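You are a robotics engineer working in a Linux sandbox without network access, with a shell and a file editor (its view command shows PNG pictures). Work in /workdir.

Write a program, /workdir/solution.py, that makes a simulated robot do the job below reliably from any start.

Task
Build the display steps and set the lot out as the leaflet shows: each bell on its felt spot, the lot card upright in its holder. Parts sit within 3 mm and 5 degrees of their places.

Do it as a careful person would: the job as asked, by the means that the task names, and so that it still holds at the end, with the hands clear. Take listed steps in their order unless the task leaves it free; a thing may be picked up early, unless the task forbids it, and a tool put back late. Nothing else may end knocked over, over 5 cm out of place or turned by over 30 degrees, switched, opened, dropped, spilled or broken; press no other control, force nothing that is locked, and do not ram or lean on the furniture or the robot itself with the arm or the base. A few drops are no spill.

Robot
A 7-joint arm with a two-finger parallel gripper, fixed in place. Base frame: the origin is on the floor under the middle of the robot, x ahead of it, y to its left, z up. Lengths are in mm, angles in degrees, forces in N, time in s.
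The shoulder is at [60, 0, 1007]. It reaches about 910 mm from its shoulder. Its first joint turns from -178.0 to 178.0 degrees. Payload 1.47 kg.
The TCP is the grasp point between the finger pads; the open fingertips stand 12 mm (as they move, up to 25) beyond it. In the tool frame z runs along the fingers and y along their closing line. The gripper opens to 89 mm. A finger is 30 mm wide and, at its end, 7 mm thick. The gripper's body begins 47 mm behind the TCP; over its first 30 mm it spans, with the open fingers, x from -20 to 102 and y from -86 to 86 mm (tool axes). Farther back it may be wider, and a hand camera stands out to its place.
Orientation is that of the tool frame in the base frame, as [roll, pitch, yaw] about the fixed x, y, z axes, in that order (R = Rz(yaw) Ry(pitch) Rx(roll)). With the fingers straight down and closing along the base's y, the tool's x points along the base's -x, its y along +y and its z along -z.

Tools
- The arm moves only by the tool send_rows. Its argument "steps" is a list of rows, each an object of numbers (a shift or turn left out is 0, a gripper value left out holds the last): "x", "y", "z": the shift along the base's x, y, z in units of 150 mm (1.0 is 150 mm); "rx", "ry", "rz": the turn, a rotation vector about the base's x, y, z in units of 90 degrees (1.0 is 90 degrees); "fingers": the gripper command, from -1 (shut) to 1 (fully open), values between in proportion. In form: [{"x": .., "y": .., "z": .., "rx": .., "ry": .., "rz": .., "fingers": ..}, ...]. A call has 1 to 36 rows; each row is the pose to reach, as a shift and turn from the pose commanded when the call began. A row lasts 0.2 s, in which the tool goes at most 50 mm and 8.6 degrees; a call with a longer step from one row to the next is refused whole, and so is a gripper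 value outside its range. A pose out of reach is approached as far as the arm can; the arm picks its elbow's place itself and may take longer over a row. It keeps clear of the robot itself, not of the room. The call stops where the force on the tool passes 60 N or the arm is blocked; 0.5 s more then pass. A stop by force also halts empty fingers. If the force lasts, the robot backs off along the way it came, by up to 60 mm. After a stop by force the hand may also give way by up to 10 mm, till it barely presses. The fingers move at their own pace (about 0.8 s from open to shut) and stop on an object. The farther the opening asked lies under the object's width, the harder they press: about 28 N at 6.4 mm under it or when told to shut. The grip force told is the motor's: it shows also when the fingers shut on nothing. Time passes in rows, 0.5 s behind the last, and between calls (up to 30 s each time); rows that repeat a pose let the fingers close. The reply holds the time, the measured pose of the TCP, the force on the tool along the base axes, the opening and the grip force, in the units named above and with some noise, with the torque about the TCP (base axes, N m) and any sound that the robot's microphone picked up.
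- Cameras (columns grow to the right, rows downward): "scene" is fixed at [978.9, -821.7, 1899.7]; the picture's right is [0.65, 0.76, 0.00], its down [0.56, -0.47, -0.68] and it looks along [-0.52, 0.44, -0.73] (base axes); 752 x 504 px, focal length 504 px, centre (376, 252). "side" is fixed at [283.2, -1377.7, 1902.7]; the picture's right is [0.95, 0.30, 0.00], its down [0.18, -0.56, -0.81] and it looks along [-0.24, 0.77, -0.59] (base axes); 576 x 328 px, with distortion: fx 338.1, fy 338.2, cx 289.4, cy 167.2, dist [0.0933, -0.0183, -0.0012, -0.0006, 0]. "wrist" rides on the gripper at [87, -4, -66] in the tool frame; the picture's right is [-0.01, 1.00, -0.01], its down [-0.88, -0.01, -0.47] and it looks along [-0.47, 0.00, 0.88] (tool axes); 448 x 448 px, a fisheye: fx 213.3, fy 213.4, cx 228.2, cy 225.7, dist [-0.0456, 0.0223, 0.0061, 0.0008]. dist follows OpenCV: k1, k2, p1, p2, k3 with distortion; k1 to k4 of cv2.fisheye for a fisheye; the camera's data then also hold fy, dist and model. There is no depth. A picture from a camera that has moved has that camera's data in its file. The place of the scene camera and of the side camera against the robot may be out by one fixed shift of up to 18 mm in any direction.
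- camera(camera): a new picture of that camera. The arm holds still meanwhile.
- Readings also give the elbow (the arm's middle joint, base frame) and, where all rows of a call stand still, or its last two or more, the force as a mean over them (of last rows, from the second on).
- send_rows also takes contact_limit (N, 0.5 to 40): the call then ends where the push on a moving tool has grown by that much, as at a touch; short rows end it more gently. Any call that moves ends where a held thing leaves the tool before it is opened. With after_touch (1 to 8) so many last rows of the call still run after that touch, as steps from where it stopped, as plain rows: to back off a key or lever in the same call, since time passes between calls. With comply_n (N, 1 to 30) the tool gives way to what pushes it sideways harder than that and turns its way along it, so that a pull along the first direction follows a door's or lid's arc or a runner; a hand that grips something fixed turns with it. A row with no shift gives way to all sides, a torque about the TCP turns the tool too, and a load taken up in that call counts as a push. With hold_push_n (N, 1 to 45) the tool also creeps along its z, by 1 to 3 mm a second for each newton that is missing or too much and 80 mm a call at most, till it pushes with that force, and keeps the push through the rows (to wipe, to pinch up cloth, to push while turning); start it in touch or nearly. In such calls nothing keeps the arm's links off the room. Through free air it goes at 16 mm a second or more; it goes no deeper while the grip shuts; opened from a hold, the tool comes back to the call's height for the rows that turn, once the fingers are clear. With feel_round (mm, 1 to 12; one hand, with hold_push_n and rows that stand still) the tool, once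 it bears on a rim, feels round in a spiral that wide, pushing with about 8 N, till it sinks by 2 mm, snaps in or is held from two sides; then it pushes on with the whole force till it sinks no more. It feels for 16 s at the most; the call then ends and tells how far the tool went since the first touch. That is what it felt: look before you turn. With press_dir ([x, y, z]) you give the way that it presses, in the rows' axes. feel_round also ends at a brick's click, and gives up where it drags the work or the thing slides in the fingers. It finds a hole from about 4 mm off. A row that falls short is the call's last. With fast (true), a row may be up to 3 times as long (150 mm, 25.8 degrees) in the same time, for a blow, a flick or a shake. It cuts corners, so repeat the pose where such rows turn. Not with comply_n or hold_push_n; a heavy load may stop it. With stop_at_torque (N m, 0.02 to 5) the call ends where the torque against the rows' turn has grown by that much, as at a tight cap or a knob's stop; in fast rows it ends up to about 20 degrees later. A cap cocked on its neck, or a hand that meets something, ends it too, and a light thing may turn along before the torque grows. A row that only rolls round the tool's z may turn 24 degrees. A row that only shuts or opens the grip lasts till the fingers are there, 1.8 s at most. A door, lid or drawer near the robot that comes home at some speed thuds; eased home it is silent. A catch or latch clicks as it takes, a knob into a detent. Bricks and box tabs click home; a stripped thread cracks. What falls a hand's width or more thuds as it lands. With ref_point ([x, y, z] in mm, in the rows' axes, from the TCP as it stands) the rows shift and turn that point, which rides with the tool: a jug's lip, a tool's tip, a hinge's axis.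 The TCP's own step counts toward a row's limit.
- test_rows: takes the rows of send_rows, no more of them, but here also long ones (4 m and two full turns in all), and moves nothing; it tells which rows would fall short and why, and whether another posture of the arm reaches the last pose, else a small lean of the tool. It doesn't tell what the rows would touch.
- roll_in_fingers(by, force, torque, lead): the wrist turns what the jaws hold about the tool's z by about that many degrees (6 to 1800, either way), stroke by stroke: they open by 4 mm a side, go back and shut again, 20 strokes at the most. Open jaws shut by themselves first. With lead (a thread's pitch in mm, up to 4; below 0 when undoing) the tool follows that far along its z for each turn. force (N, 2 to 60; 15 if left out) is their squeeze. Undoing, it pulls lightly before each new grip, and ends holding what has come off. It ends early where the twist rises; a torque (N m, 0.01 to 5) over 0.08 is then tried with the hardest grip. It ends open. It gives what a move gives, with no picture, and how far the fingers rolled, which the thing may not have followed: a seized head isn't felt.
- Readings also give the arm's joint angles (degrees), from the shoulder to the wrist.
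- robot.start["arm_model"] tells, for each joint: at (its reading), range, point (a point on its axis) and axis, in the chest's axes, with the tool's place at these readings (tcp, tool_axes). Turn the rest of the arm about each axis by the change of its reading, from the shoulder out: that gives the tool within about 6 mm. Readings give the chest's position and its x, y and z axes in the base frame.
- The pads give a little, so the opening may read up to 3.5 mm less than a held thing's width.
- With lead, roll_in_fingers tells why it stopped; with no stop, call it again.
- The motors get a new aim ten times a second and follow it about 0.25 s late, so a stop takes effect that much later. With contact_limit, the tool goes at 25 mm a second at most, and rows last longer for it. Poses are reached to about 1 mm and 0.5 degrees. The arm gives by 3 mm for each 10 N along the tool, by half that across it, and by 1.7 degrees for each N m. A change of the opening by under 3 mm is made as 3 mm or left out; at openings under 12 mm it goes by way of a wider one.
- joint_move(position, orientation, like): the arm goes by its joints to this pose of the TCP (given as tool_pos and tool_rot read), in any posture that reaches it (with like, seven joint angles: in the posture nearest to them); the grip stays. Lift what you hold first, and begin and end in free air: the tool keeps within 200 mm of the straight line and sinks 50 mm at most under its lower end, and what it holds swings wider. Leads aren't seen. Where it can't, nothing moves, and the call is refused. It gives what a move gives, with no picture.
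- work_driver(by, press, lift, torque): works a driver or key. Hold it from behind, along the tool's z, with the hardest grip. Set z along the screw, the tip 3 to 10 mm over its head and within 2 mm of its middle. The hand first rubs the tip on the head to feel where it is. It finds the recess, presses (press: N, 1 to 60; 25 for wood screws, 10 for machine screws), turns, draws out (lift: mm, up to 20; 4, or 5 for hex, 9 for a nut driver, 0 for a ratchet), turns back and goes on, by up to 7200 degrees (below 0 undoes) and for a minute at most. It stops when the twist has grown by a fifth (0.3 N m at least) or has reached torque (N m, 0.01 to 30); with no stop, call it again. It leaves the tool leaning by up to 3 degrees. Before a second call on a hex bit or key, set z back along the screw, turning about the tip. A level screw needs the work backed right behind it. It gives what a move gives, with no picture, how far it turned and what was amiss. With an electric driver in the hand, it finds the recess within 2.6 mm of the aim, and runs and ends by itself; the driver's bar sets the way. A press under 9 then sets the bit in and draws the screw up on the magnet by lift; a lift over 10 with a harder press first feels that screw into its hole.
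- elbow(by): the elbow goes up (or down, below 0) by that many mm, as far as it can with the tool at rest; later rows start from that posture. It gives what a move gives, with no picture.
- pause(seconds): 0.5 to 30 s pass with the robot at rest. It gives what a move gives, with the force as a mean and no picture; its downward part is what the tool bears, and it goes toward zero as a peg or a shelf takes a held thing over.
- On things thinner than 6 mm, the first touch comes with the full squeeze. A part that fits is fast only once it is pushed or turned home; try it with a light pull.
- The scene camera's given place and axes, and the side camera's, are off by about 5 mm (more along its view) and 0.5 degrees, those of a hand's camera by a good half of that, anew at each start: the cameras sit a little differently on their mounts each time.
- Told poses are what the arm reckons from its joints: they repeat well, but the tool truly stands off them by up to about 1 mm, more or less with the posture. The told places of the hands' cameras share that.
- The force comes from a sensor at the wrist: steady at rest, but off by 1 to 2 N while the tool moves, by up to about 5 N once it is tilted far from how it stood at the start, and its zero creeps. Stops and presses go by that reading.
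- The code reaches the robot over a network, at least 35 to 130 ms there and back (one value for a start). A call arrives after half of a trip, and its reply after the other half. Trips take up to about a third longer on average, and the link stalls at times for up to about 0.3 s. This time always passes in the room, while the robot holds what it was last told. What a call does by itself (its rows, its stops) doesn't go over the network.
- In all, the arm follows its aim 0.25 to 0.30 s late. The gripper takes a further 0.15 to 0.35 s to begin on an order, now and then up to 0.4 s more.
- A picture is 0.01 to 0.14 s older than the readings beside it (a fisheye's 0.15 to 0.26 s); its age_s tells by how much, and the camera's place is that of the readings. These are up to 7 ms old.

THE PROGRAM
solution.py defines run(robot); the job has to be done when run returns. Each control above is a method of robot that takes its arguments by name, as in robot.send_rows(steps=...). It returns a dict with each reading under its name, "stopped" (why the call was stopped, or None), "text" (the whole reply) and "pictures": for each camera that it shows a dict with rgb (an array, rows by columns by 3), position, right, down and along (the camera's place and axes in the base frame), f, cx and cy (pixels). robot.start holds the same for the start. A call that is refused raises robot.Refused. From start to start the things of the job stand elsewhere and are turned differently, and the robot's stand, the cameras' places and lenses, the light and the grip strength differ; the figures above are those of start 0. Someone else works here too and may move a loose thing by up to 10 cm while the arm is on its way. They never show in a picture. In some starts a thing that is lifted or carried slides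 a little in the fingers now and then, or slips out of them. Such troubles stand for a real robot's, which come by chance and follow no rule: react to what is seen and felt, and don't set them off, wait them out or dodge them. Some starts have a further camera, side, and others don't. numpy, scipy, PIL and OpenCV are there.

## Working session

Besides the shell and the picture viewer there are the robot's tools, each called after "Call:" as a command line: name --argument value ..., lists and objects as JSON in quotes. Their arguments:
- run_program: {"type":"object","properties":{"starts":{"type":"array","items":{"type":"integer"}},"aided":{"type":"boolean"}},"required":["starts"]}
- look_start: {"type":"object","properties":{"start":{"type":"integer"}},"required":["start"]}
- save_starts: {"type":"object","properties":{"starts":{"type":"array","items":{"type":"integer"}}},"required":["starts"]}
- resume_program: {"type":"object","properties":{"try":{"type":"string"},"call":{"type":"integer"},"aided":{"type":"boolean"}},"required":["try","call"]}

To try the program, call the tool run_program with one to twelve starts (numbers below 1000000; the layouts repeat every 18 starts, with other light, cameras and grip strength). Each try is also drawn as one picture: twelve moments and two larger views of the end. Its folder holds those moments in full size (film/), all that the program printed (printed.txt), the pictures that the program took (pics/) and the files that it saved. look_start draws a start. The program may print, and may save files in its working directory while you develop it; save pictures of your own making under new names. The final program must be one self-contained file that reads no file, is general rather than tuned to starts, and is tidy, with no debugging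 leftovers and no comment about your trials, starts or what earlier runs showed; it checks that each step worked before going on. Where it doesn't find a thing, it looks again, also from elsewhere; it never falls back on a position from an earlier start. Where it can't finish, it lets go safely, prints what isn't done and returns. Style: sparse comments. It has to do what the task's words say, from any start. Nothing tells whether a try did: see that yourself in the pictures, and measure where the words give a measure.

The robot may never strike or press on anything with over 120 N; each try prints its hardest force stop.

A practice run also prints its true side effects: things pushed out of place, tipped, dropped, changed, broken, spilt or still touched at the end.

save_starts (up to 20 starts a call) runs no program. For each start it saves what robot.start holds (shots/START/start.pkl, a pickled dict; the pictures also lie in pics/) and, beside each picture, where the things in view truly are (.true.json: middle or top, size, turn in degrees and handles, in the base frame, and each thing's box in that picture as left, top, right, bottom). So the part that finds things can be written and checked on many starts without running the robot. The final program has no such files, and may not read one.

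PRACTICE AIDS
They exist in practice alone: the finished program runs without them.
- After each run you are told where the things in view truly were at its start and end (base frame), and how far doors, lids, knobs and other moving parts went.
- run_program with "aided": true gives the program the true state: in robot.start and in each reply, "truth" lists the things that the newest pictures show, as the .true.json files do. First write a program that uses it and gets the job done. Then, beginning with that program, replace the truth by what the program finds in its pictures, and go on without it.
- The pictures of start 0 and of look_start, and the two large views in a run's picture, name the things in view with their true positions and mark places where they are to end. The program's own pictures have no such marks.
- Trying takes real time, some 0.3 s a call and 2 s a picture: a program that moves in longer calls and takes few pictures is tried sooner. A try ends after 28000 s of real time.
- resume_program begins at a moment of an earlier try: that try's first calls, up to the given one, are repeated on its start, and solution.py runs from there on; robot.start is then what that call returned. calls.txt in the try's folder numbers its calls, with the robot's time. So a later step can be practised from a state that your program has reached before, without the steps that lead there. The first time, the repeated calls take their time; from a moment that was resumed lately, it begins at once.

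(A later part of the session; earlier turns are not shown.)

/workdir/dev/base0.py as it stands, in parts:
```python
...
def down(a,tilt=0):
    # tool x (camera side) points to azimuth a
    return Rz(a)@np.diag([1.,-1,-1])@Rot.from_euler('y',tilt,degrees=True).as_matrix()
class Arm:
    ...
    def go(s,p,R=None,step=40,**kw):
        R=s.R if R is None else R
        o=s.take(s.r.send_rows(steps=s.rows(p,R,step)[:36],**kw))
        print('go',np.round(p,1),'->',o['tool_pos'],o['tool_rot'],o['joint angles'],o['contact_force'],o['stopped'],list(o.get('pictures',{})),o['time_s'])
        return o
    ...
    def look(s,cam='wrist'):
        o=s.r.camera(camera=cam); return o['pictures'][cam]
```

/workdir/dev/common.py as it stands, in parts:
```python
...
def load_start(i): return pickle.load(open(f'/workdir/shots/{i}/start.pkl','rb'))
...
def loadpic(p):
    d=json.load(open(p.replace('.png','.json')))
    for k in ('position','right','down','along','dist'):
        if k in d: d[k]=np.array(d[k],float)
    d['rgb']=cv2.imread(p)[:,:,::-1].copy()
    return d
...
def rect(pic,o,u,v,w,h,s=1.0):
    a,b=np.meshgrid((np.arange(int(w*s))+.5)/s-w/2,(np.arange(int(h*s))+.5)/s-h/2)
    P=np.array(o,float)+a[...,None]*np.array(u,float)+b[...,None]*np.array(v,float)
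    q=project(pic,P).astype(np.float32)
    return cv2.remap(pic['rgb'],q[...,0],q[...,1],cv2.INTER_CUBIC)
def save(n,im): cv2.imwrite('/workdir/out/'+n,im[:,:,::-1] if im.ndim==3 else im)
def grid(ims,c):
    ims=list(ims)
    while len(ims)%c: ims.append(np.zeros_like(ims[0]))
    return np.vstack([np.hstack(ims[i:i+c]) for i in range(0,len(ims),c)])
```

Call:
run_program --starts '[0]' --aided true

```text
start 0: the program ran to its end; ended at 13 s after 25 calls; force stops 0; side effects: none; picture: runs/003_start0/film.png
truly, at the start (base frame, mm): display board middle [505.0, 211.0, 752.0], turned -148.0 degrees; stepped cheek middle [794.0, 41.0, 803.0], turned -150.0 degrees; stepped cheek middle [835.0, 64.0, 803.0], turned -150.0 degrees; slotted brace middle [315.0, 554.0, 769.0], turned 130.0 degrees; display tread middle [160.0, 430.0, 757.0], turned 130.0 degrees; display tread middle [210.0, 480.0, 757.0], turned 129.0 degrees; display tread middle [270.0, 523.0, 757.0], turned 130.0 degrees; brass knob bell middle [654.0, -15.0, 767.0], turned 107.0 degrees; nickel knob bell middle [623.0, 27.0, 767.0], turned 78.0 degrees; copper knob bell middle [683.0, -66.0, 767.0], turned -21.0 degrees; blue enamel bell middle [726.0, -37.0, 776.0], turned 97.0 degrees; red enamel bell middle [755.0, 38.0, 776.0], turned -73.0 degrees; green enamel bell middle [672.0, 33.0, 776.0], turned -34.0 degrees; tall nickel bell middle [700.0, -128.0, 786.0], turned 88.0 degrees; tall copper bell middle [783.0, -91.0, 786.0], turned 37.0 degrees; tall brass bell middle [705.0, 86.0, 786.0], turned 81.0 degrees
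truly, at the end (base frame, mm): display board middle [505.0, 211.0, 752.0], turned -148.0 degrees; stepped cheek middle [794.0, 41.0, 803.0], turned -150.0 degrees; stepped cheek middle [835.0, 64.0, 803.0], turned -150.0 degrees; slotted brace middle [315.0, 554.0, 769.0], turned 130.0 degrees; display tread middle [160.0, 430.0, 757.0], turned 130.0 degrees; display tread middle [210.0, 480.0, 757.0], turned 129.0 degrees; display tread middle [270.0, 523.0, 757.0], turned 130.0 degrees; brass knob bell middle [654.0, -15.0, 767.0], turned 107.0 degrees; nickel knob bell middle [623.0, 27.0, 767.0], turned 78.0 degrees; copper knob bell middle [683.0, -66.0, 767.0], turned -21.0 degrees; blue enamel bell middle [726.0, -37.0, 776.0], turned 97.0 degrees; red enamel bell middle [755.0, 38.0, 776.0], turned -73.0 degrees; green enamel bell middle [672.0, 33.0, 776.0], turned -34.0 degrees; tall nickel bell middle [700.0, -128.0, 786.0], turned 88.0 degrees; tall copper bell middle [783.0, -91.0, 786.0], turned 37.0 degrees; tall brass bell middle [705.0, 86.0, 786.0], turned 81.0 degrees
050] -> [448.2, 69.0, 1042.8] [-180.0, 0.1, 126.4] [-131.7, -105.8, 25.3, 111.1, 81.7, 155.4, 175.5] [-0.4, -0.2, 0.3] None [] 2.3
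time_s: 2.3
tool_pos: [448.2, 69.0, 1042.8]
tool_rot: [-180.0, 0.1, 126.4]
contact_force: [-0.4, -0.2, 0.3]
wrist_torque: [0.02, -0.05, 0.0]
grip_width: 88.8
finger_force: 0.0
joint angles: [-131.7, -105.8, 25.3, 111.1, 81.7, 155.4, 175.5]
elbow: [273.0, 205.0, 973.0]
out of reach, approached as far as the arm can: row 8 (row 8: joint 7 at its end (1 is at the shoulder); short by 30.0 mm and 7.0 degrees)
joints allow a turn about the tool's z of: [0.0, -360.0]
chest position: [0.2, 0.2, 1007.1]
chest axes: [[1.0, 0.0, 0.0], [0.0, 1.0, 0.0], [0.0, 0.0, 1.0]]
go [ 480  200 1000] -> [447.3, 70.2, 1043.7] [-179.9, 0.0, 126.5] [-131.5, -105.5, 25.3, 110.9, 81.4, 155.5, 175.4] [0.3, -0.1, 0.2] None [] 3.1
go [455.7 177.9 958.2] -> [447.3, 70.2, 1043.8] [-179.9, 0.0, 126.5] [-131.5, -105.5, 25.2, 110.9, 81.4, 155.5, 175.4] [0.3, -0.3, -0.1] None [] 3.9
go [455.7 177.9 828.2] -> [447.3, 70.1, 1043.8] [-179.9, 0.0, 126.5] [-131.5, -105.5, 25.2, 110.9, 81.4, 155.5, 175.4] [0.0, -0.1, -0.2] None [] 4.8
go [233.9 406.7 958.2] -> [447.3, 70.1, 1043.8] [-179.9, 0.0, 126.5] [-131.5, -105.5, 25.2, 110.9, 81.4, 155.5, 175.4] [0.4, -0.2, -0.2] None [] 5.7
go [233.9 406.7 858.2] -> [447.3, 70.2, 1043.8] [-179.9, 0.0, 126.5] [-131.5, -105.5, 25.2, 110.9, 81.4, 155.5, 175.4] [0.2, -0.1, 0.1] None [] 6.5
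go [ 445.8  176.  1008.2] -> [447.3, 70.1, 1043.8] [-179.9, 0.0, 126.5] [-131.5, -105.5, 25.2, 110.9, 81.4, 155.5, 175.4] [0.3, -0.3, -0.1] None [] 7.3
go [ 670.8   -4.  1008.2] -> [447.3, 70.2, 1043.8] [-179.9, 0.0, 126.5] [-131.5, -105.5, 25.2, 110.9, 81.4, 155.5, 175.4] [0.1, -0.1, -0.3] None [] 8.2
go [640.8  -4.  888.2] -> [447.3, 70.2, 1043.8] [-179.9, 0.0, 126.5] [-131.5, -105.5, 25.2, 110.9, 81.4, 155.5, 175.4] [0.3, -0.1, -0.1] None [] 9.1
go [750.8  46.  908.2] -> [447.3, 70.1, 1043.8] [-179.9, 0.0, 126.5] [-131.5, -105.5, 25.2, 110.9, 81.4, 155.5, 175.4] [0.2, -0.2, -0.2] None [] 9.9
go [ 733.5  -80.4 1034. ] -> [447.3, 70.2, 1043.8] [-179.9, 0.0, 126.5] [-131.5, -105.5, 25.2, 110.9, 81.4, 155.5, 175.4] [0.3, -0.4, -0.1] None [] 10.7
go [ 695.   320.8 1050.1] -> [447.3, 70.1, 1043.8] [-179.9, 0.0, 126.5] [-131.5, -105.5, 25.2, 110.9, 81.4, 155.5, 175.4] [0.3, 0.1, -0.1] None [] 11.6
go [ 683.2  393.1 1017.7] -> [447.3, 70.1, 1043.8] [-179.9, 0.0, 126.5] [-131.5, -105.5, 25.2, 110.9, 81.4, 155.5, 175.4] [0.5, -0.3, 0.1] None [] 12.4
taken
```

```bash
cd /workdir; ls runs runs/003_start0 runs/003_start0/pics | head -70; head -c 600 runs/003_start0/printed.txt; echo; head -8 runs/003_start0/calls.txt | cut -c1-300; cd dev; python3 -c "
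from common import *
for i in range(18):
    s=load_start(i); print(i,s['joint angles'],s['tool_rot'],s['chest position'], s['arm_model']['range'][1])
    from scipy.spatial.transform import Rotation as Rot
    R=Rot.from_euler('xyz',s['tool_rot'],degrees=True).as_matrix(); w=s['pictures']['wrist']
    print('    ',np.round(R.T@(w['position']-s['tool_pos']),1),np.round(R.T@w['along'],3),np.round(R.T@w['right'],3))
"
```

```text
runs:
002_start1
003_start0

runs/003_start0:
calls.txt
film
film.png
pics
printed.txt
solution.py

runs/003_start0/pics:
000_scene.json
000_scene.png
000_side.json
000_side.png
000_wrist.json
000_wrist.png
004_wrist.json
004_wrist.png
006_wrist.json
006_wrist.png
009_wrist.json
009_wrist.png
011_wrist.json
011_wrist.png
013_wrist.json
013_wrist.png
015_wrist.json
015_wrist.png
017_wrist.json
017_wrist.png
019_wrist.json
019_wrist.png
022_wrist.json
022_wrist.png
024_wrist.json
024_wrist.png
026_wrist.json
026_wrist.png
027_scene.json
027_scene.png
/workdir/runs/003_start0 True
[{'name': 'display board', 'centre': [505.0, 211.0, 752.0], 'size': [218.0, 210.0, 25.0], 'yaw': -148.0, 'tilt': 0, 'foot_top_z': [739.0, 765.0]}, {'name': 'stepped cheek', 'centre': [794.0, 41.0, 803.0], 'size': [12.0, 164.0, 116.0], 'yaw': -150.0, 'tilt': 0, 'foot_top_z': [745.0, 861.0]}, {'name': 'stepped cheek', 'centre': [835.0, 64.0, 803.0], 'size': [12.0, 164.0, 116.0], 'yaw': -150.0, 'tilt': 0, 'foot_top_z': [745.0, 861.0]}, {'name': 'slotted brace', 'centre': [315.0, 554.0, 769.0], 'size': [195.0, 6.0, 48.0], 'yaw': 130.0, 'tilt': 0, 'foot_top_z': [745.0,
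1 2.3 s send_rows
2 3.1 s send_rows
3 3.9 s send_rows
4 4.0 s camera
5 4.8 s send_rows
6 4.8 s camera
7 5.7 s send_rows
8 5.7 s camera
0 [-36.2, -13.1, 10.4, 125.8, 2.4, 67.2, 152.6] [-179.9, -0.1, -179.7] [0.1, 0.2, 1007.1] [-116.0, 118.0]
     [ 87.2  -4.  -66.1] [-0.472 -0.001  0.882] [-0.013  1.    -0.006]
1 [-97.0, -49.9, 63.7, 121.6, 43.4, 87.3, 132.9] [-180.0, 0.0, -179.9] [0.0, 0.1, 1007.0] [-116.0, 118.0]
     [ 87.6  -0.3 -66.5] [-0.535  0.017  0.845] [ 0.031  0.999 -0.001]
2 [91.3, -38.0, -57.9, 111.6, -31.4, 90.9, -140.5] [180.0, -0.1, 179.9] [0.1, 0.0, 1007.1] [-116.0, 118.0]
     [ 86.2  -2.2 -68.5] [-0.457  0.021  0.889] [ 0.03   1.    -0.008]
3 [83.6, -44.8, -51.0, 121.8, -33.2, 90.2, -137.7] [180.0, 0.0, 180.0] [-0.1, -0.2, 1006.9] [-116.0, 118.0]
     [ 90.3   0.5 -67.7] [-0.567  0.047  0.823] [ 0.     0.998 -0.057]
4 [-35.1, 1.4, -1.7, 107.4, 0.0, 71.2, 143.2] [180.0, 0.0, 180.0] [0.1, 0.0, 1007.0] [-116.0, 118.0]
     [ 88.5   1.5 -69.6] [-0.488  0.035  0.872] [ 0.019  0.999 -0.03 ]
5 [75.1, -48.3, -44.4, 124.4, -31.6, 93.6, -140.3] [-180.0, 0.1, -180.0] [0.1, -0.1, 1006.9] [-116.0, 118.0]
     [ 96.9   3.4 -69.2] [-0.452  0.041  0.891] [0.097 0.995 0.004]
6 [53.9, -2.5, 1.0, 108.6, 0.1, 73.9, -125.2] [179.9, 0.0, -180.0] [0.0, -0.1, 1007.0] [-116.0, 118.0]
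     [ 94.3   3.8 -67.1] [-0.486  0.062  0.872] [ 0.004  0.998 -0.069]
7 [83.9, 62.9, -116.7, 121.8, 53.2, 95.8, 133.6] [180.0, 0.0, 180.0] [0.1, 0.2, 1006.9] [-116.0, 118.0]
     [ 90.8   0.5 -66.3] [-0.494  0.001  0.869] [-0.085  0.995 -0.049]
8 [-103.7, -45.4, 63.7, 121.4, 40.2, 84.4, 126.6] [179.9, 0.3, -180.0] [0.0, 0.1, 1007.0] [-116.0, 118.0]
     [ 84.8  -5.5 -63.9] [-0.551 -0.025  0.834] [-0.042  0.999  0.003]
9 [90.2, -35.2, -64.3, 113.1, -31.5, 84.9, -146.3] [-179.9, 0.0, -179.9] [0.0, 0.1, 1007.1] [-116.0, 118.0]
     [ 89.8  -4.4 -64.9] [-0.549  0.034  0.835] [ 0.026  0.999 -0.024]
10 [36.5, 1.7, 3.2, 106.7, -0.1, 71.6, -140.4] [-179.9, 0.0, -179.9] [-0.1, 0.1, 1007.0] [-116.0, 118.0]
     [ 92.1   1.4 -66.7] [-0.565  0.02   0.825] [0.05  0.999 0.011]
11 [93.7, -36.4, -63.5, 123.4, -33.0, 77.2, -136.3] [180.0, 0.0, 179.9] [0.0, -0.1, 1007.3] [-116.0, 118.0]
     [ 88.8  -6.6 -67.4] [-0.588  0.04   0.808] [-0.007  0.999 -0.054]
12 [52.0, -27.2, 0.4, 129.5, 0.2, 77.7, -127.6] [-180.0, 0.0, 180.0] [0.1, 0.1, 1007.1] [-116.0, 118.0]
     [ 92.7  -2.9 -66.4] [-0.525  0.02   0.851] [-0.05   0.997 -0.054]
13 [-103.2, -50.1, 65.2, 123.1, 44.3, 85.4, 126.5] [-180.0, 0.0, 180.0] [0.1, 0.1, 1007.1] [-116.0, 118.0]
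     [ 93.1  -1.3 -69.2] [-0.45   0.066  0.891] [ 0.049  0.998 -0.049]
14 [64.1, -33.2, -30.1, 131.3, -16.3, 78.6, -138.5] [-180.0, 0.1, 180.0] [-0.1, -0.1, 1007.1] [-116.0, 118.0]
     [ 93.   -3.4 -68.4] [-0.579 -0.038  0.815] [-0.079  0.997 -0.009]
15 [40.8, 1.8, 1.9, 103.2, -0.1, 75.1, -137.4] [180.0, 0.0, 180.0] [-0.1, 0.1, 1006.9] [-116.0, 118.0]
     [ 93.8   3.9 -66.2] [-0.477 -0.055  0.877] [0.019 0.997 0.073]
16 [24.0, 1.3, 9.1, 109.5, -0.3, 69.2, -146.7] [-179.9, 0.0, -180.0] [-0.1, 0.1, 1006.9] [-116.0, 118.0]
     [ 92.3  -6.4 -69.2] [-0.488 -0.009  0.873] [0.015 1.    0.019]
17 [-103.9, -45.9, 63.1, 120.1, 39.9, 86.1, 126.7] [-180.0, 0.0, -180.0] [-0.0, 0.0, 1006.9] [-116.0, 118.0]
     [ 86.2  -3.2 -65.1] [-0.533 -0.055  0.844] [-0.045  0.998  0.037]
```

```bash
cd /workdir; cat >> dev/base0.py <<'E'
class Kin:
    def __init__(s,start):
        m=start['arm_model']; s.at=np.array(m['at']); s.rng=np.array(m['range'])
        s.pt=np.array(m['point'])+start['chest position']; s.ax=np.array(m['axis']); s.ax/=np.linalg.norm(s.ax,axis=1)[:,None]
        s.tcp=np.array(m['tcp'])+start['chest position']; s.R=np.array(m['tool_axes']).T
    def fk(s,q):
        R=np.eye(3); t=np.zeros(3); P=[];A=[]
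        Rs=Rot.from_rotvec(s.ax*np.radians(q-s.at)[:,None]).as_matrix()
        for i in range(7):
            P.append(R@s.pt[i]+t); A.append(R@s.ax[i])
            t=t+R@(s.pt[i]-Rs[i]@s.pt[i]); R=R@Rs[i]
        return R@s.tcp+t,R@s.R,np.array(P),np.array(A)
    def ik(s,p,R,q3=0):
        b=np.degrees(np.arctan2(p[1],p[0]-60)); az=np.degrees(np.arctan2(-R[0,1],R[1,1]))+180
        q=np.array([b,35,q3,90,0,55,(b-az+180)%360-180.])
        free=[0,1,3,4,5,6]
        for _ in range(60):
            t,M,P,A=s.fk(q)
            e=np.r_[(p-t)/300,Rot.from_matrix(R@M.T).as_rotvec()]
            if np.abs(e).max()<1e-4: break
            J=np.vstack([np.cross(A,t-P).T/300,A.T])[:,free]
            d=np.linalg.solve(J.T@J+1e-3*np.eye(6),J.T@e)
            q[free]+=np.degrees(d)*min(1,.4/np.abs(d).max())
        return q,np.abs(e).max()
E
cat dev/base0.py > solution.py; cat >> solution.py <<'E'
def run(robot):
    a=Arm(robot); k=Kin(robot.start)
    def jump(p,R):
        q,e=k.ik(np.array(p,float),R); print(q.round(1),e); a.jump(p,R,q)
    jump([430,100,1100],down(30))
    def cam(p,az,tilt):
        R=down(az,tilt); a.go(np.array(p)-R@np.array([87,-4,-66.]),R); a.look()
    cam([505,211,1050],30,20)
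    cam([505,211,920],30,20)
    cam([260,460,1050],60,20)
    cam([260,460,950],60,20)
    cam([500,200,1100],20,20)
    cam([730,0,1100],0,20)
    cam([700,0,980],0,20)
    cam([810,50,1000],0,20)
    cam([700,0,1100],110,0)
    cam([560,260,1100],160,0)
    print(robot.camera(camera='scene')['text'])
E
cd dev; python3 -c "
from common import *
from base0 import *
s=load_start(0);k=Kin(s)
for i in range(6):
    s2=load_start(i); t,R,_,_=k.fk(np.array(s2['joint angles'])); print(t-s2['tool_pos'],Rot.from_matrix(R).as_euler('xyz',degrees=True))
for p,az in (([430,100,1100],30),([835,64,850],30),([835,64,1000],30),([850,-109,1000],120),([850,-109,830],120),([500,200,800],180)): print(k.ik(np.array(p,float),down(az)))
print(k.fk(np.zeros(7)))
"
```

```text
[ 0.21872376  0.3922736  -0.07939558] [-1.79925694e+02 -1.41522998e-01 -1.79602242e+02]
[-0.13314083 -0.3228044  -0.11905298] [ 1.79895359e+02 -3.31676852e-02  1.79958500e+02]
[0.362508   0.03707149 0.33828971] [-1.79965208e+02 -9.75329082e-02  1.79827600e+02]
[-0.11888809  0.17902764 -0.24859047] [-1.79976173e+02 -2.72584554e-02  1.79961699e+02]
[0.15300183 0.09019467 0.0593673 ] [-1.79969483e+02 -2.73174291e-02  1.79998123e+02]
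[0.12969726 0.32124076 0.0096676 ] [ 1.79974911e+02  8.57124114e-02 -1.79947863e+02]
(array([ 1.51161474e+01, -1.81020471e+01,  0.00000000e+00,  1.13516655e+02,
       -2.08254368e-03,  8.45804439e+01, -1.48853655e+01]), np.float64(1.91209323043428e-06))
(array([ 4.71186121e+00,  6.13144121e+01,  0.00000000e+00,  4.41633764e+01,
        4.54193114e-04,  7.12490652e+01, -2.52877579e+01]), np.float64(0.1600417948055561))
(array([ 4.71205724e+00,  4.95288059e+01,  0.00000000e+00,  4.41633764e+01,
        4.57241426e-04,  8.15273370e+01, -2.52881690e+01]), np.float64(0.23705752581316233))
(array([-7.87036867e+00,  5.00536717e+01,  0.00000000e+00,  4.41633764e+01,
        1.25333841e-03,  8.01978629e+01, -1.27869674e+02]), np.float64(0.2835619538182357))
(array([-7.87048254e+00,  6.31897511e+01,  0.00000000e+00,  4.41633764e+01,
        1.01250176e-03,  6.86738949e+01, -1.27869559e+02]), np.float64(0.20671777023379717))
(array([ 2.44300808e+01,  1.72605752e+01,  0.00000000e+00,  1.25239718e+02,
       -6.48413394e-04,  3.74940894e+01, -1.55574460e+02]), np.float64(3.124226823274512e-05))
(array([-4.08003258e+01,  1.27974057e-01,  1.88945296e+03]), array([[-1.00002247e+00,  1.52657069e-04,  7.94802107e-05],
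       [-1.50349772e-04, -1.00002033e+00,  7.49491828e-05],
       [ 8.57929963e-05,  8.94282925e-05,  1.00000314e+00]]), array([[ 6.01000000e+01,  2.00000000e-01,  1.00710000e+03],
       [ 6.01000000e+01,  2.00000000e-01,  1.00710000e+03],
       [ 6.00757665e+01,  1.90578545e-01,  1.30015518e+03],
       [ 1.12608985e+02,  1.86321587e-01,  1.30012426e+03],
       [ 3.50973783e+01,  2.49912896e-01,  1.64266723e+03],
       [ 3.50973783e+01,  2.49912896e-01,  1.64266723e+03],
       [-4.08570921e+01,  1.66258226e-01,  1.73965265e+03]]), array([[ 0.00000000e+00,  0.00000000e+00,  1.00000000e+00],
       [-6.27905319e-05,  9.99999998e-01,  0.00000000e+00],
       [ 9.39193386e-05, -3.25644787e-05,  9.99999995e-01],
       [ 5.63189002e-06,  9.99999999e-01, -3.41979475e-05],
       [ 8.44471591e-05,  7.22984431e-05,  9.99999994e-01],
       [-6.47231562e-05,  9.99999992e-01, -1.10995125e-04],
       [ 7.94799607e-05,  7.49489470e-05,  9.99999994e-01]]))
```

Call:
run_program --starts '[0]' --aided true

```text
start 0: the program ran to its end; ended at 26 s after 22 calls; force stops 0; side effects: none; picture: runs/004_start0/film.png
truly, at the start (base frame, mm): display board middle [505.0, 211.0, 752.0], turned -148.0 degrees; stepped cheek middle [794.0, 41.0, 803.0], turned -150.0 degrees; stepped cheek middle [835.0, 64.0, 803.0], turned -150.0 degrees; slotted brace middle [315.0, 554.0, 769.0], turned 130.0 degrees; display tread middle [160.0, 430.0, 757.0], turned 130.0 degrees; display tread middle [210.0, 480.0, 757.0], turned 129.0 degrees; display tread middle [270.0, 523.0, 757.0], turned 130.0 degrees; brass knob bell middle [654.0, -15.0, 767.0], turned 107.0 degrees; nickel knob bell middle [623.0, 27.0, 767.0], turned 78.0 degrees; copper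 knob bell middle [683.0, -66.0, 767.0], turned -21.0 degrees; blue enamel bell middle [726.0, -37.0, 776.0], turned 97.0 degrees; red enamel bell middle [755.0, 38.0, 776.0], turned -73.0 degrees; green enamel bell middle [672.0, 33.0, 776.0], turned -34.0 degrees; tall nickel bell middle [700.0, -128.0, 786.0], turned 88.0 degrees; tall copper bell middle [783.0, -91.0, 786.0], turned 37.0 degrees; tall brass bell middle [705.0, 86.0, 786.0], turned 81.0 degrees
truly, at the end (base frame, mm): display board middle [505.0, 211.0, 752.0], turned -148.0 degrees; stepped cheek middle [794.0, 41.0, 803.0], turned -150.0 degrees; stepped cheek middle [835.0, 64.0, 803.0], turned -150.0 degrees; slotted brace middle [315.0, 554.0, 769.0], turned 130.0 degrees; display tread middle [160.0, 430.0, 757.0], turned 130.0 degrees; display tread middle [210.0, 480.0, 757.0], turned 129.0 degrees; display tread middle [270.0, 523.0, 757.0], turned 130.0 degrees; brass knob bell middle [654.0, -15.0, 767.0], turned 107.0 degrees; nickel knob bell middle [623.0, 27.0, 767.0], turned 78.0 degrees; copper knob bell middle [683.0, -66.0, 767.0], turned -21.0 degrees; blue enamel bell middle [726.0, -37.0, 776.0], turned 97.0 degrees; red enamel bell middle [755.0, 38.0, 776.0], turned -73.0 degrees; green enamel bell middle [672.0, 33.0, 776.0], turned -34.0 degrees; tall nickel bell middle [700.0, -128.0, 786.0], turned 88.0 degrees; tall copper bell middle [783.0, -91.0, 786.0], turned 37.0 degrees; tall brass bell middle [705.0, 86.0, 786.0], turned 81.0 degrees
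[ 15.1 -18.1   0.  113.5  -0.   84.6 -14.9] 1.91209323043428e-06
jump [ 430  100 1100] -> [430.1, 100.2, 1099.7] [-179.8, 0.2, 30.0] [13.9, -17.9, 1.0, 113.3, 0.4, 84.8, -15.2] None 4.1
go [455.7 177.9 958.2] -> [455.4, 177.7, 958.6] [179.7, -20.1, 30.1] [17.9, -19.1, 5.6, 144.6, 6.8, 34.5, -11.5] [-0.1, 0.4, -0.5] None [] 5.8
go [455.7 177.9 828.2] -> [455.5, 177.1, 828.2] [179.8, -20.2, 30.1] [19.4, -0.7, 5.8, 152.7, 11.1, 8.0, -15.6] [0.2, -0.2, 0.2] None [] 7.4
go [233.9 406.7 958.2] -> [233.8, 407.2, 958.1] [-179.8, -20.0, 59.5] [38.9, -19.2, 28.3, 142.7, 11.3, 34.9, -0.3] [0.3, 0.0, 0.0] None [] 9.8
go [233.9 406.7 858.2] -> [234.4, 407.3, 858.0] [-179.7, -19.9, 60.1] [34.0, -5.2, 33.9, 149.9, 1.4, 14.7, 6.9] [0.2, -0.5, 0.0] None [] 11.1
go [ 445.8  176.  1008.2] -> [445.8, 176.5, 1008.4] [179.7, -19.8, 20.2] [14.3, -24.6, 10.1, 140.2, 3.7, 44.4, 1.9] [0.1, 0.0, 0.5] None [] 14.4
go [ 670.8   -4.  1008.2] -> [670.6, -4.8, 1007.7] [-179.7, -20.1, -0.1] [1.2, 11.6, -2.0, 102.6, 1.2, 45.7, -1.2] [0.0, -0.3, -0.1] None [] 16.6
go [640.8  -4.  888.2] -> [641.5, -4.3, 888.8] [179.5, -20.1, 0.2] [1.7, 14.8, -2.1, 119.3, 0.5, 25.8, -0.7] [0.1, -0.1, 0.0] None [] 18.9
go [750.8  46.  908.2] -> [750.6, 46.2, 908.1] [-179.9, -20.1, 0.0] [5.4, 32.8, -1.6, 88.3, -0.8, 38.7, 4.8] [-0.2, -0.4, -0.1] None [] 20.5
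go [ 733.5  -80.4 1034. ] -> [733.3, -67.1, 1019.1] [178.4, -1.5, 98.2] [-9.2, 56.9, 13.2, 22.6, -9.4, 99.7, -101.9] [-0.1, -0.4, -0.6] None [] 23.7
go [ 643.1  234.  1034. ] -> [643.3, 234.5, 1035.1] [-179.8, 0.2, 160.1] [3.8, 37.1, 32.3, 58.4, -19.1, 89.1, -129.2] [0.1, -0.1, 0.2] None [] 26.1
taken
```

```bash
cd /workdir/dev; python3 -c "
from common import *
fs=sorted(glob.glob('../runs/004_start0/pics/*wrist.png'))[1:]
print(fs)
ims=[cv2.resize(loadpic(f)['rgb'],None,fx=2,fy=2,interpolation=cv2.INTER_CUBIC) for f in fs]
save('a.png',grid([ims[1],ims[3],ims[6],ims[7]],2)); save('b.png',grid([ims[4],ims[9]],2))
"
```

```text
['../runs/004_start0/pics/004_wrist.png', '../runs/004_start0/pics/006_wrist.png', '../runs/004_start0/pics/008_wrist.png', '../runs/004_start0/pics/011_wrist.png', '../runs/004_start0/pics/013_wrist.png', '../runs/004_start0/pics/016_wrist.png', '../runs/004_start0/pics/018_wrist.png', '../runs/004_start0/pics/020_wrist.png', '../runs/004_start0/pics/023_wrist.png', '../runs/004_start0/pics/025_wrist.png']
```

View /workdir/out/a.png

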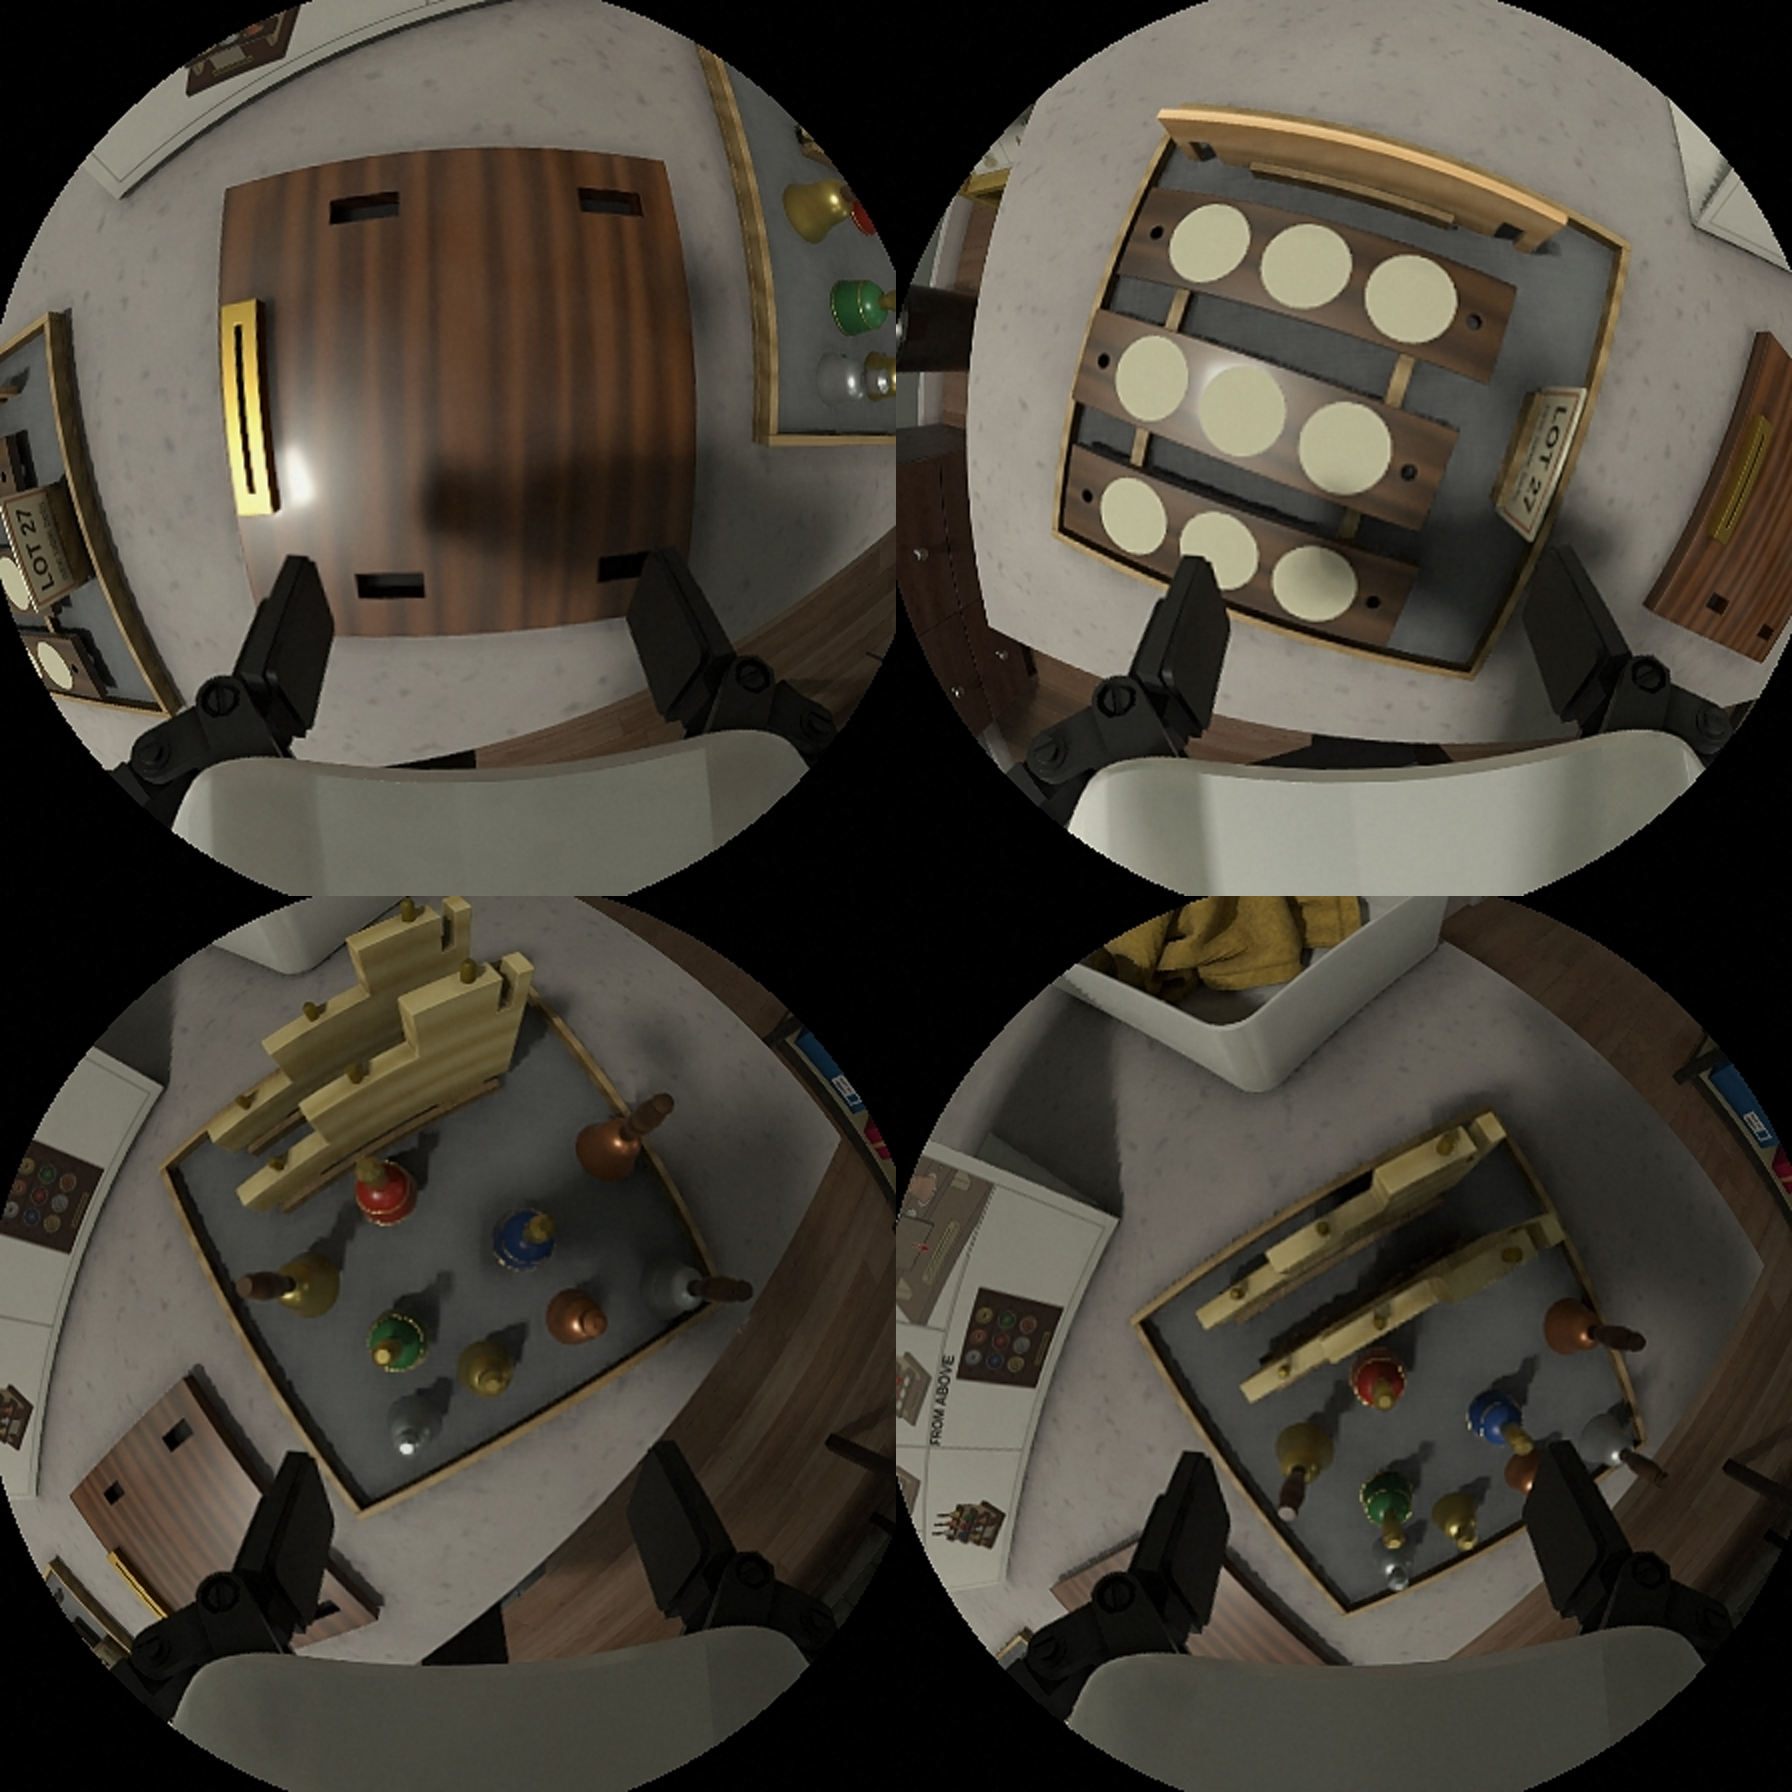

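View /workdir/out/b.png

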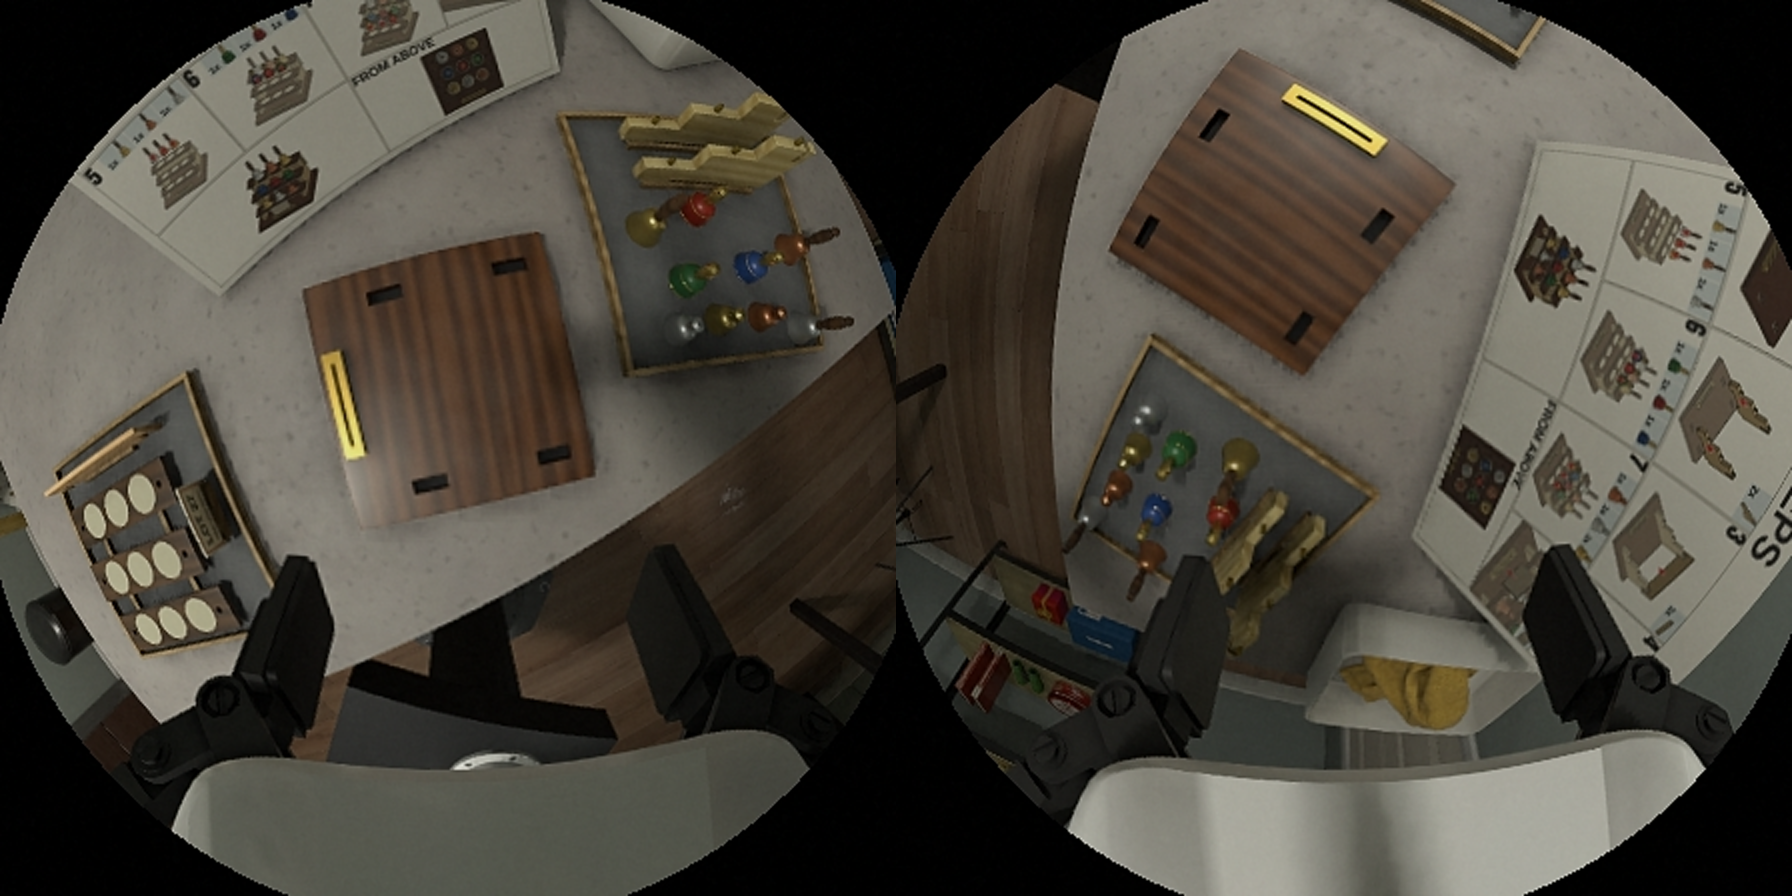

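```bash
cd /workdir/dev; cat >> common.py <<'E'
def ray(pic,uv):
    uv=np.asarray(uv,float)
    a=(uv[...,0]-pic['cx'])/pic['f']; b=(uv[...,1]-pic['cy'])/pic.get('fy',pic['f'])
    if pic.get('model')=='fisheye':
        td=np.hypot(a,b)+1e-12; th=td.copy(); k=pic['dist']
        for _ in range(12):
            t2=th*th; th=td/(1+t2*(k[0]+t2*(k[1]+t2*(k[2]+t2*k[3]))))
        x,y,z=a/td*np.sin(th),b/td*np.sin(th),np.cos(th)
    else: x,y,z=a,b,np.ones_like(a)
    d=x[...,None]*pic['right']+y[...,None]*pic['down']+z[...,None]*pic['along']
    return d/np.linalg.norm(d,axis=-1,keepdims=True)
def onz(pic,uv,z):
    d=ray(pic,uv); return pic['position']+d*((z-pic['position'][2])/d[...,2])[...,None]
def tri(obs):
    A=np.zeros((3,3));b=np.zeros(3)
    for pic,uv in obs:
        d=ray(pic,uv);M=np.eye(3)-np.outer(d,d);A+=M;b+=M@pic['position']
    return np.linalg.solve(A,b)
np.set_printoptions(precision=2,suppress=True,linewidth=160)
E
python3 -c "
from common import *
s=load_start(0); sc=s['pictures']['scene']
c=lambda x,y:(460+x/4-.5,140+y/4-.5)
bl=onz(sc,c(497,372),741);br=onz(sc,c(737,806),741);print(bl,br,np.linalg.norm(bl-br))
w=loadpic('../runs/004_start0/pics/013_wrist.png');w2=loadpic('../runs/004_start0/pics/025_wrist.png')
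bl=tri([(w,(110,146)),(w2,((1537-896)/2,71))]);br=tri([(w,(279,35)),(w2,((1413-896)/2,270))]);print(bl,br,np.linalg.norm(bl-br))
u=(br-bl)/np.linalg.norm(br-bl)
for b,t in((bl,c(803,97)),(br,c(1155,537))):
    d=ray(sc,t);p=sc['position']+d*((b-sc['position'])@u)/(d@u);print(p,p-b,np.linalg.norm(p-b))
ims=[]
for i in range(9,18):
    s=load_start(i)
    im=rect(s['pictures']['scene'],[550,250,750],[0,-1,0],[-1,0,0],1300,1100,0.35)
    cv2.putText(im,str(i),(5,20),0,.7,(255,255,0),2)
    ims.append(im)
save('a.png',grid(ims,3))
"
```

```text
[527.72 449.16 741.  ] [873.63 215.15 741.  ] 417.6244884881858
[520.   434.48 763.37] [870.24 215.96 742.19] 413.36134888194147
[ 613.16  559.61 1013.13] [ 93.16 125.13 249.76] 294.47649733863545
[ 958.08  331.01 1007.98] [ 87.84 115.05 265.79] 302.6451888891079
```

View /workdir/out/a.png

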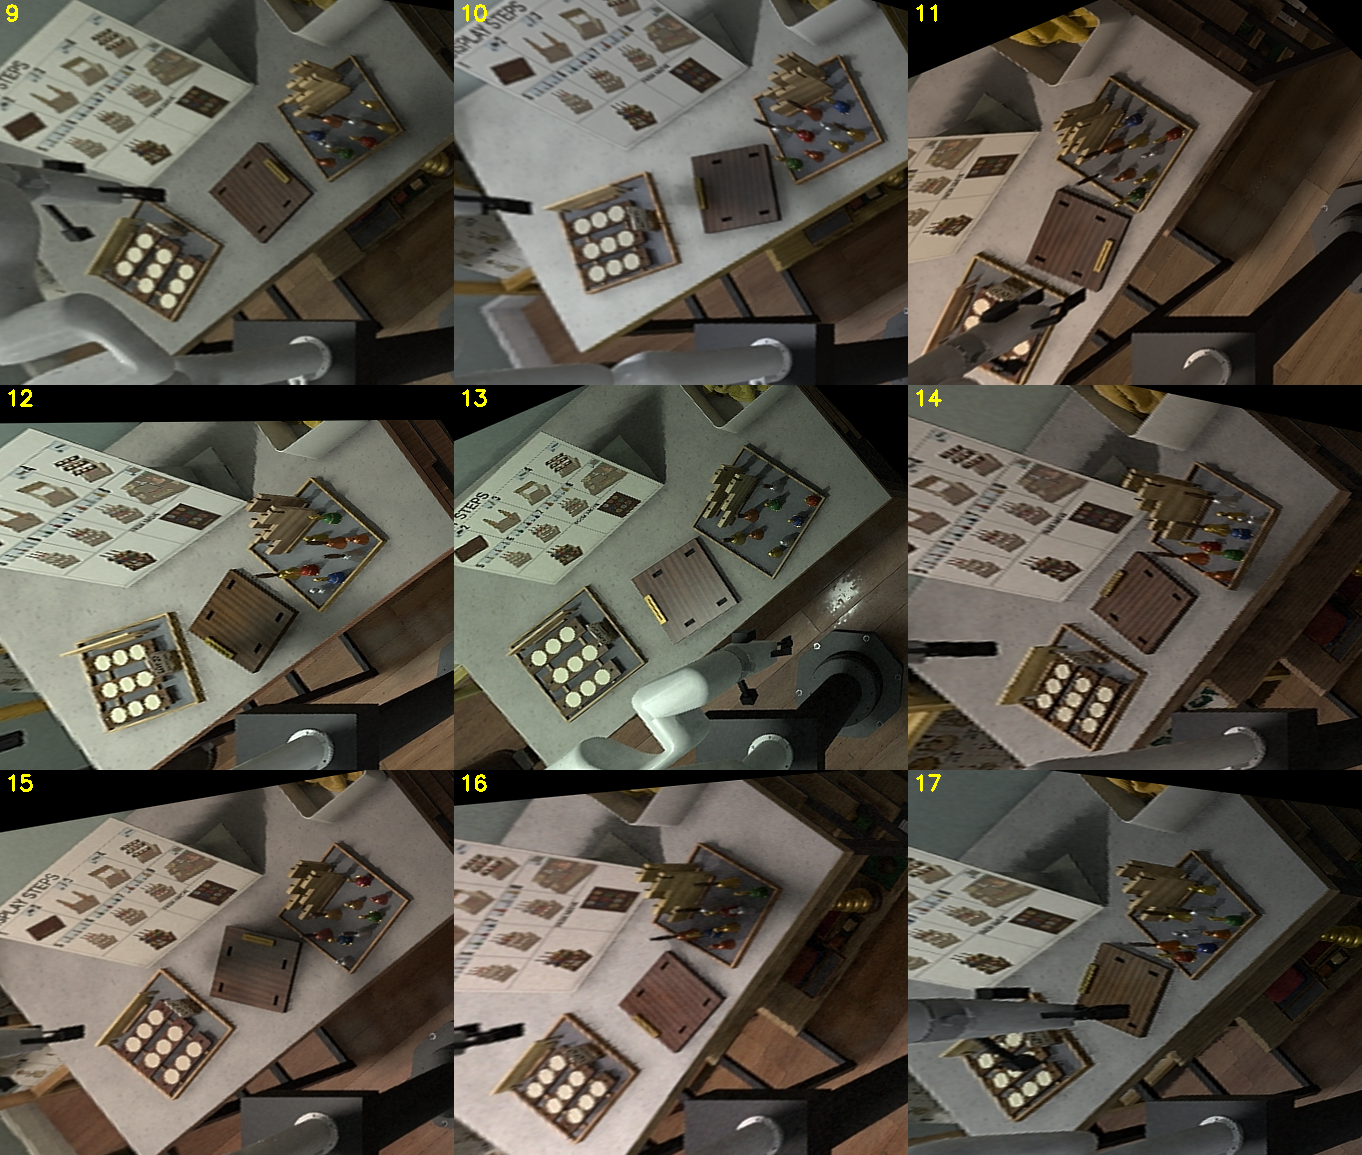

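```bash
cd /workdir; cat dev/base0.py > solution.py; cat >> solution.py <<'E'
def run(robot):
    a=Arm(robot); k=Kin(robot.start)
    def jump(p,R):
        q,e=k.ik(np.array(p,float),R); print(q.round(1),e); a.jump(p,R,q)
    def cam(p,az,tilt):
        R=down(az,tilt); a.go(np.array(p)-R@np.array([87,-4,-66.]),R); robot.pause(seconds=.5); a.look()
    bl=np.array([524,444,741.]);u=np.array([.837,-.548,0]);b=np.array([.548,.837,0]);v=.5*b+[0,0,.866];n=-.866*b+[0,0,.5]
    jump([520,250,1050],down(237,-40))
    for x,y,d in ((210,150,220),(105,215,125),(315,215,125),(315,130,125),(105,130,125),(105,60,125),(300,60,125),(210,150,220)):
        cam(bl+x*u+y*v+d*n,237,-45)
    jump([480,200,1050],down(30))
    cam([505,211,950],30,25)
    cam([460,283,860],30,10)
    cam([600,200,860],30,10)
    cam([520,250,1000],30,10)
    cam([300,400,900],40,10)
    cam([250,430,880],-50,0)
    cam([250,500,880],-50,0)
    cam([210,480,900],40,20)
    cam([315,554,920],40,20)
    cam([500,200,1050],30,10)
    cam([700,-10,970],120,0)
    cam([794,41,970],30,20)
    cam([835,64,970],30,10)
    cam([600,50,1050],30,10)
    jump([600,-70,1000],down(210,-30))
    cam([660,-36,930],210,-30)
    cam([700,-13,980],210,-20)
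    cam([500,0,1050],210,-20)
    jump([230,480,1000],down(220,-30))
    cam([215,470,850],220,-30)
E
```

```text
(no output)
```

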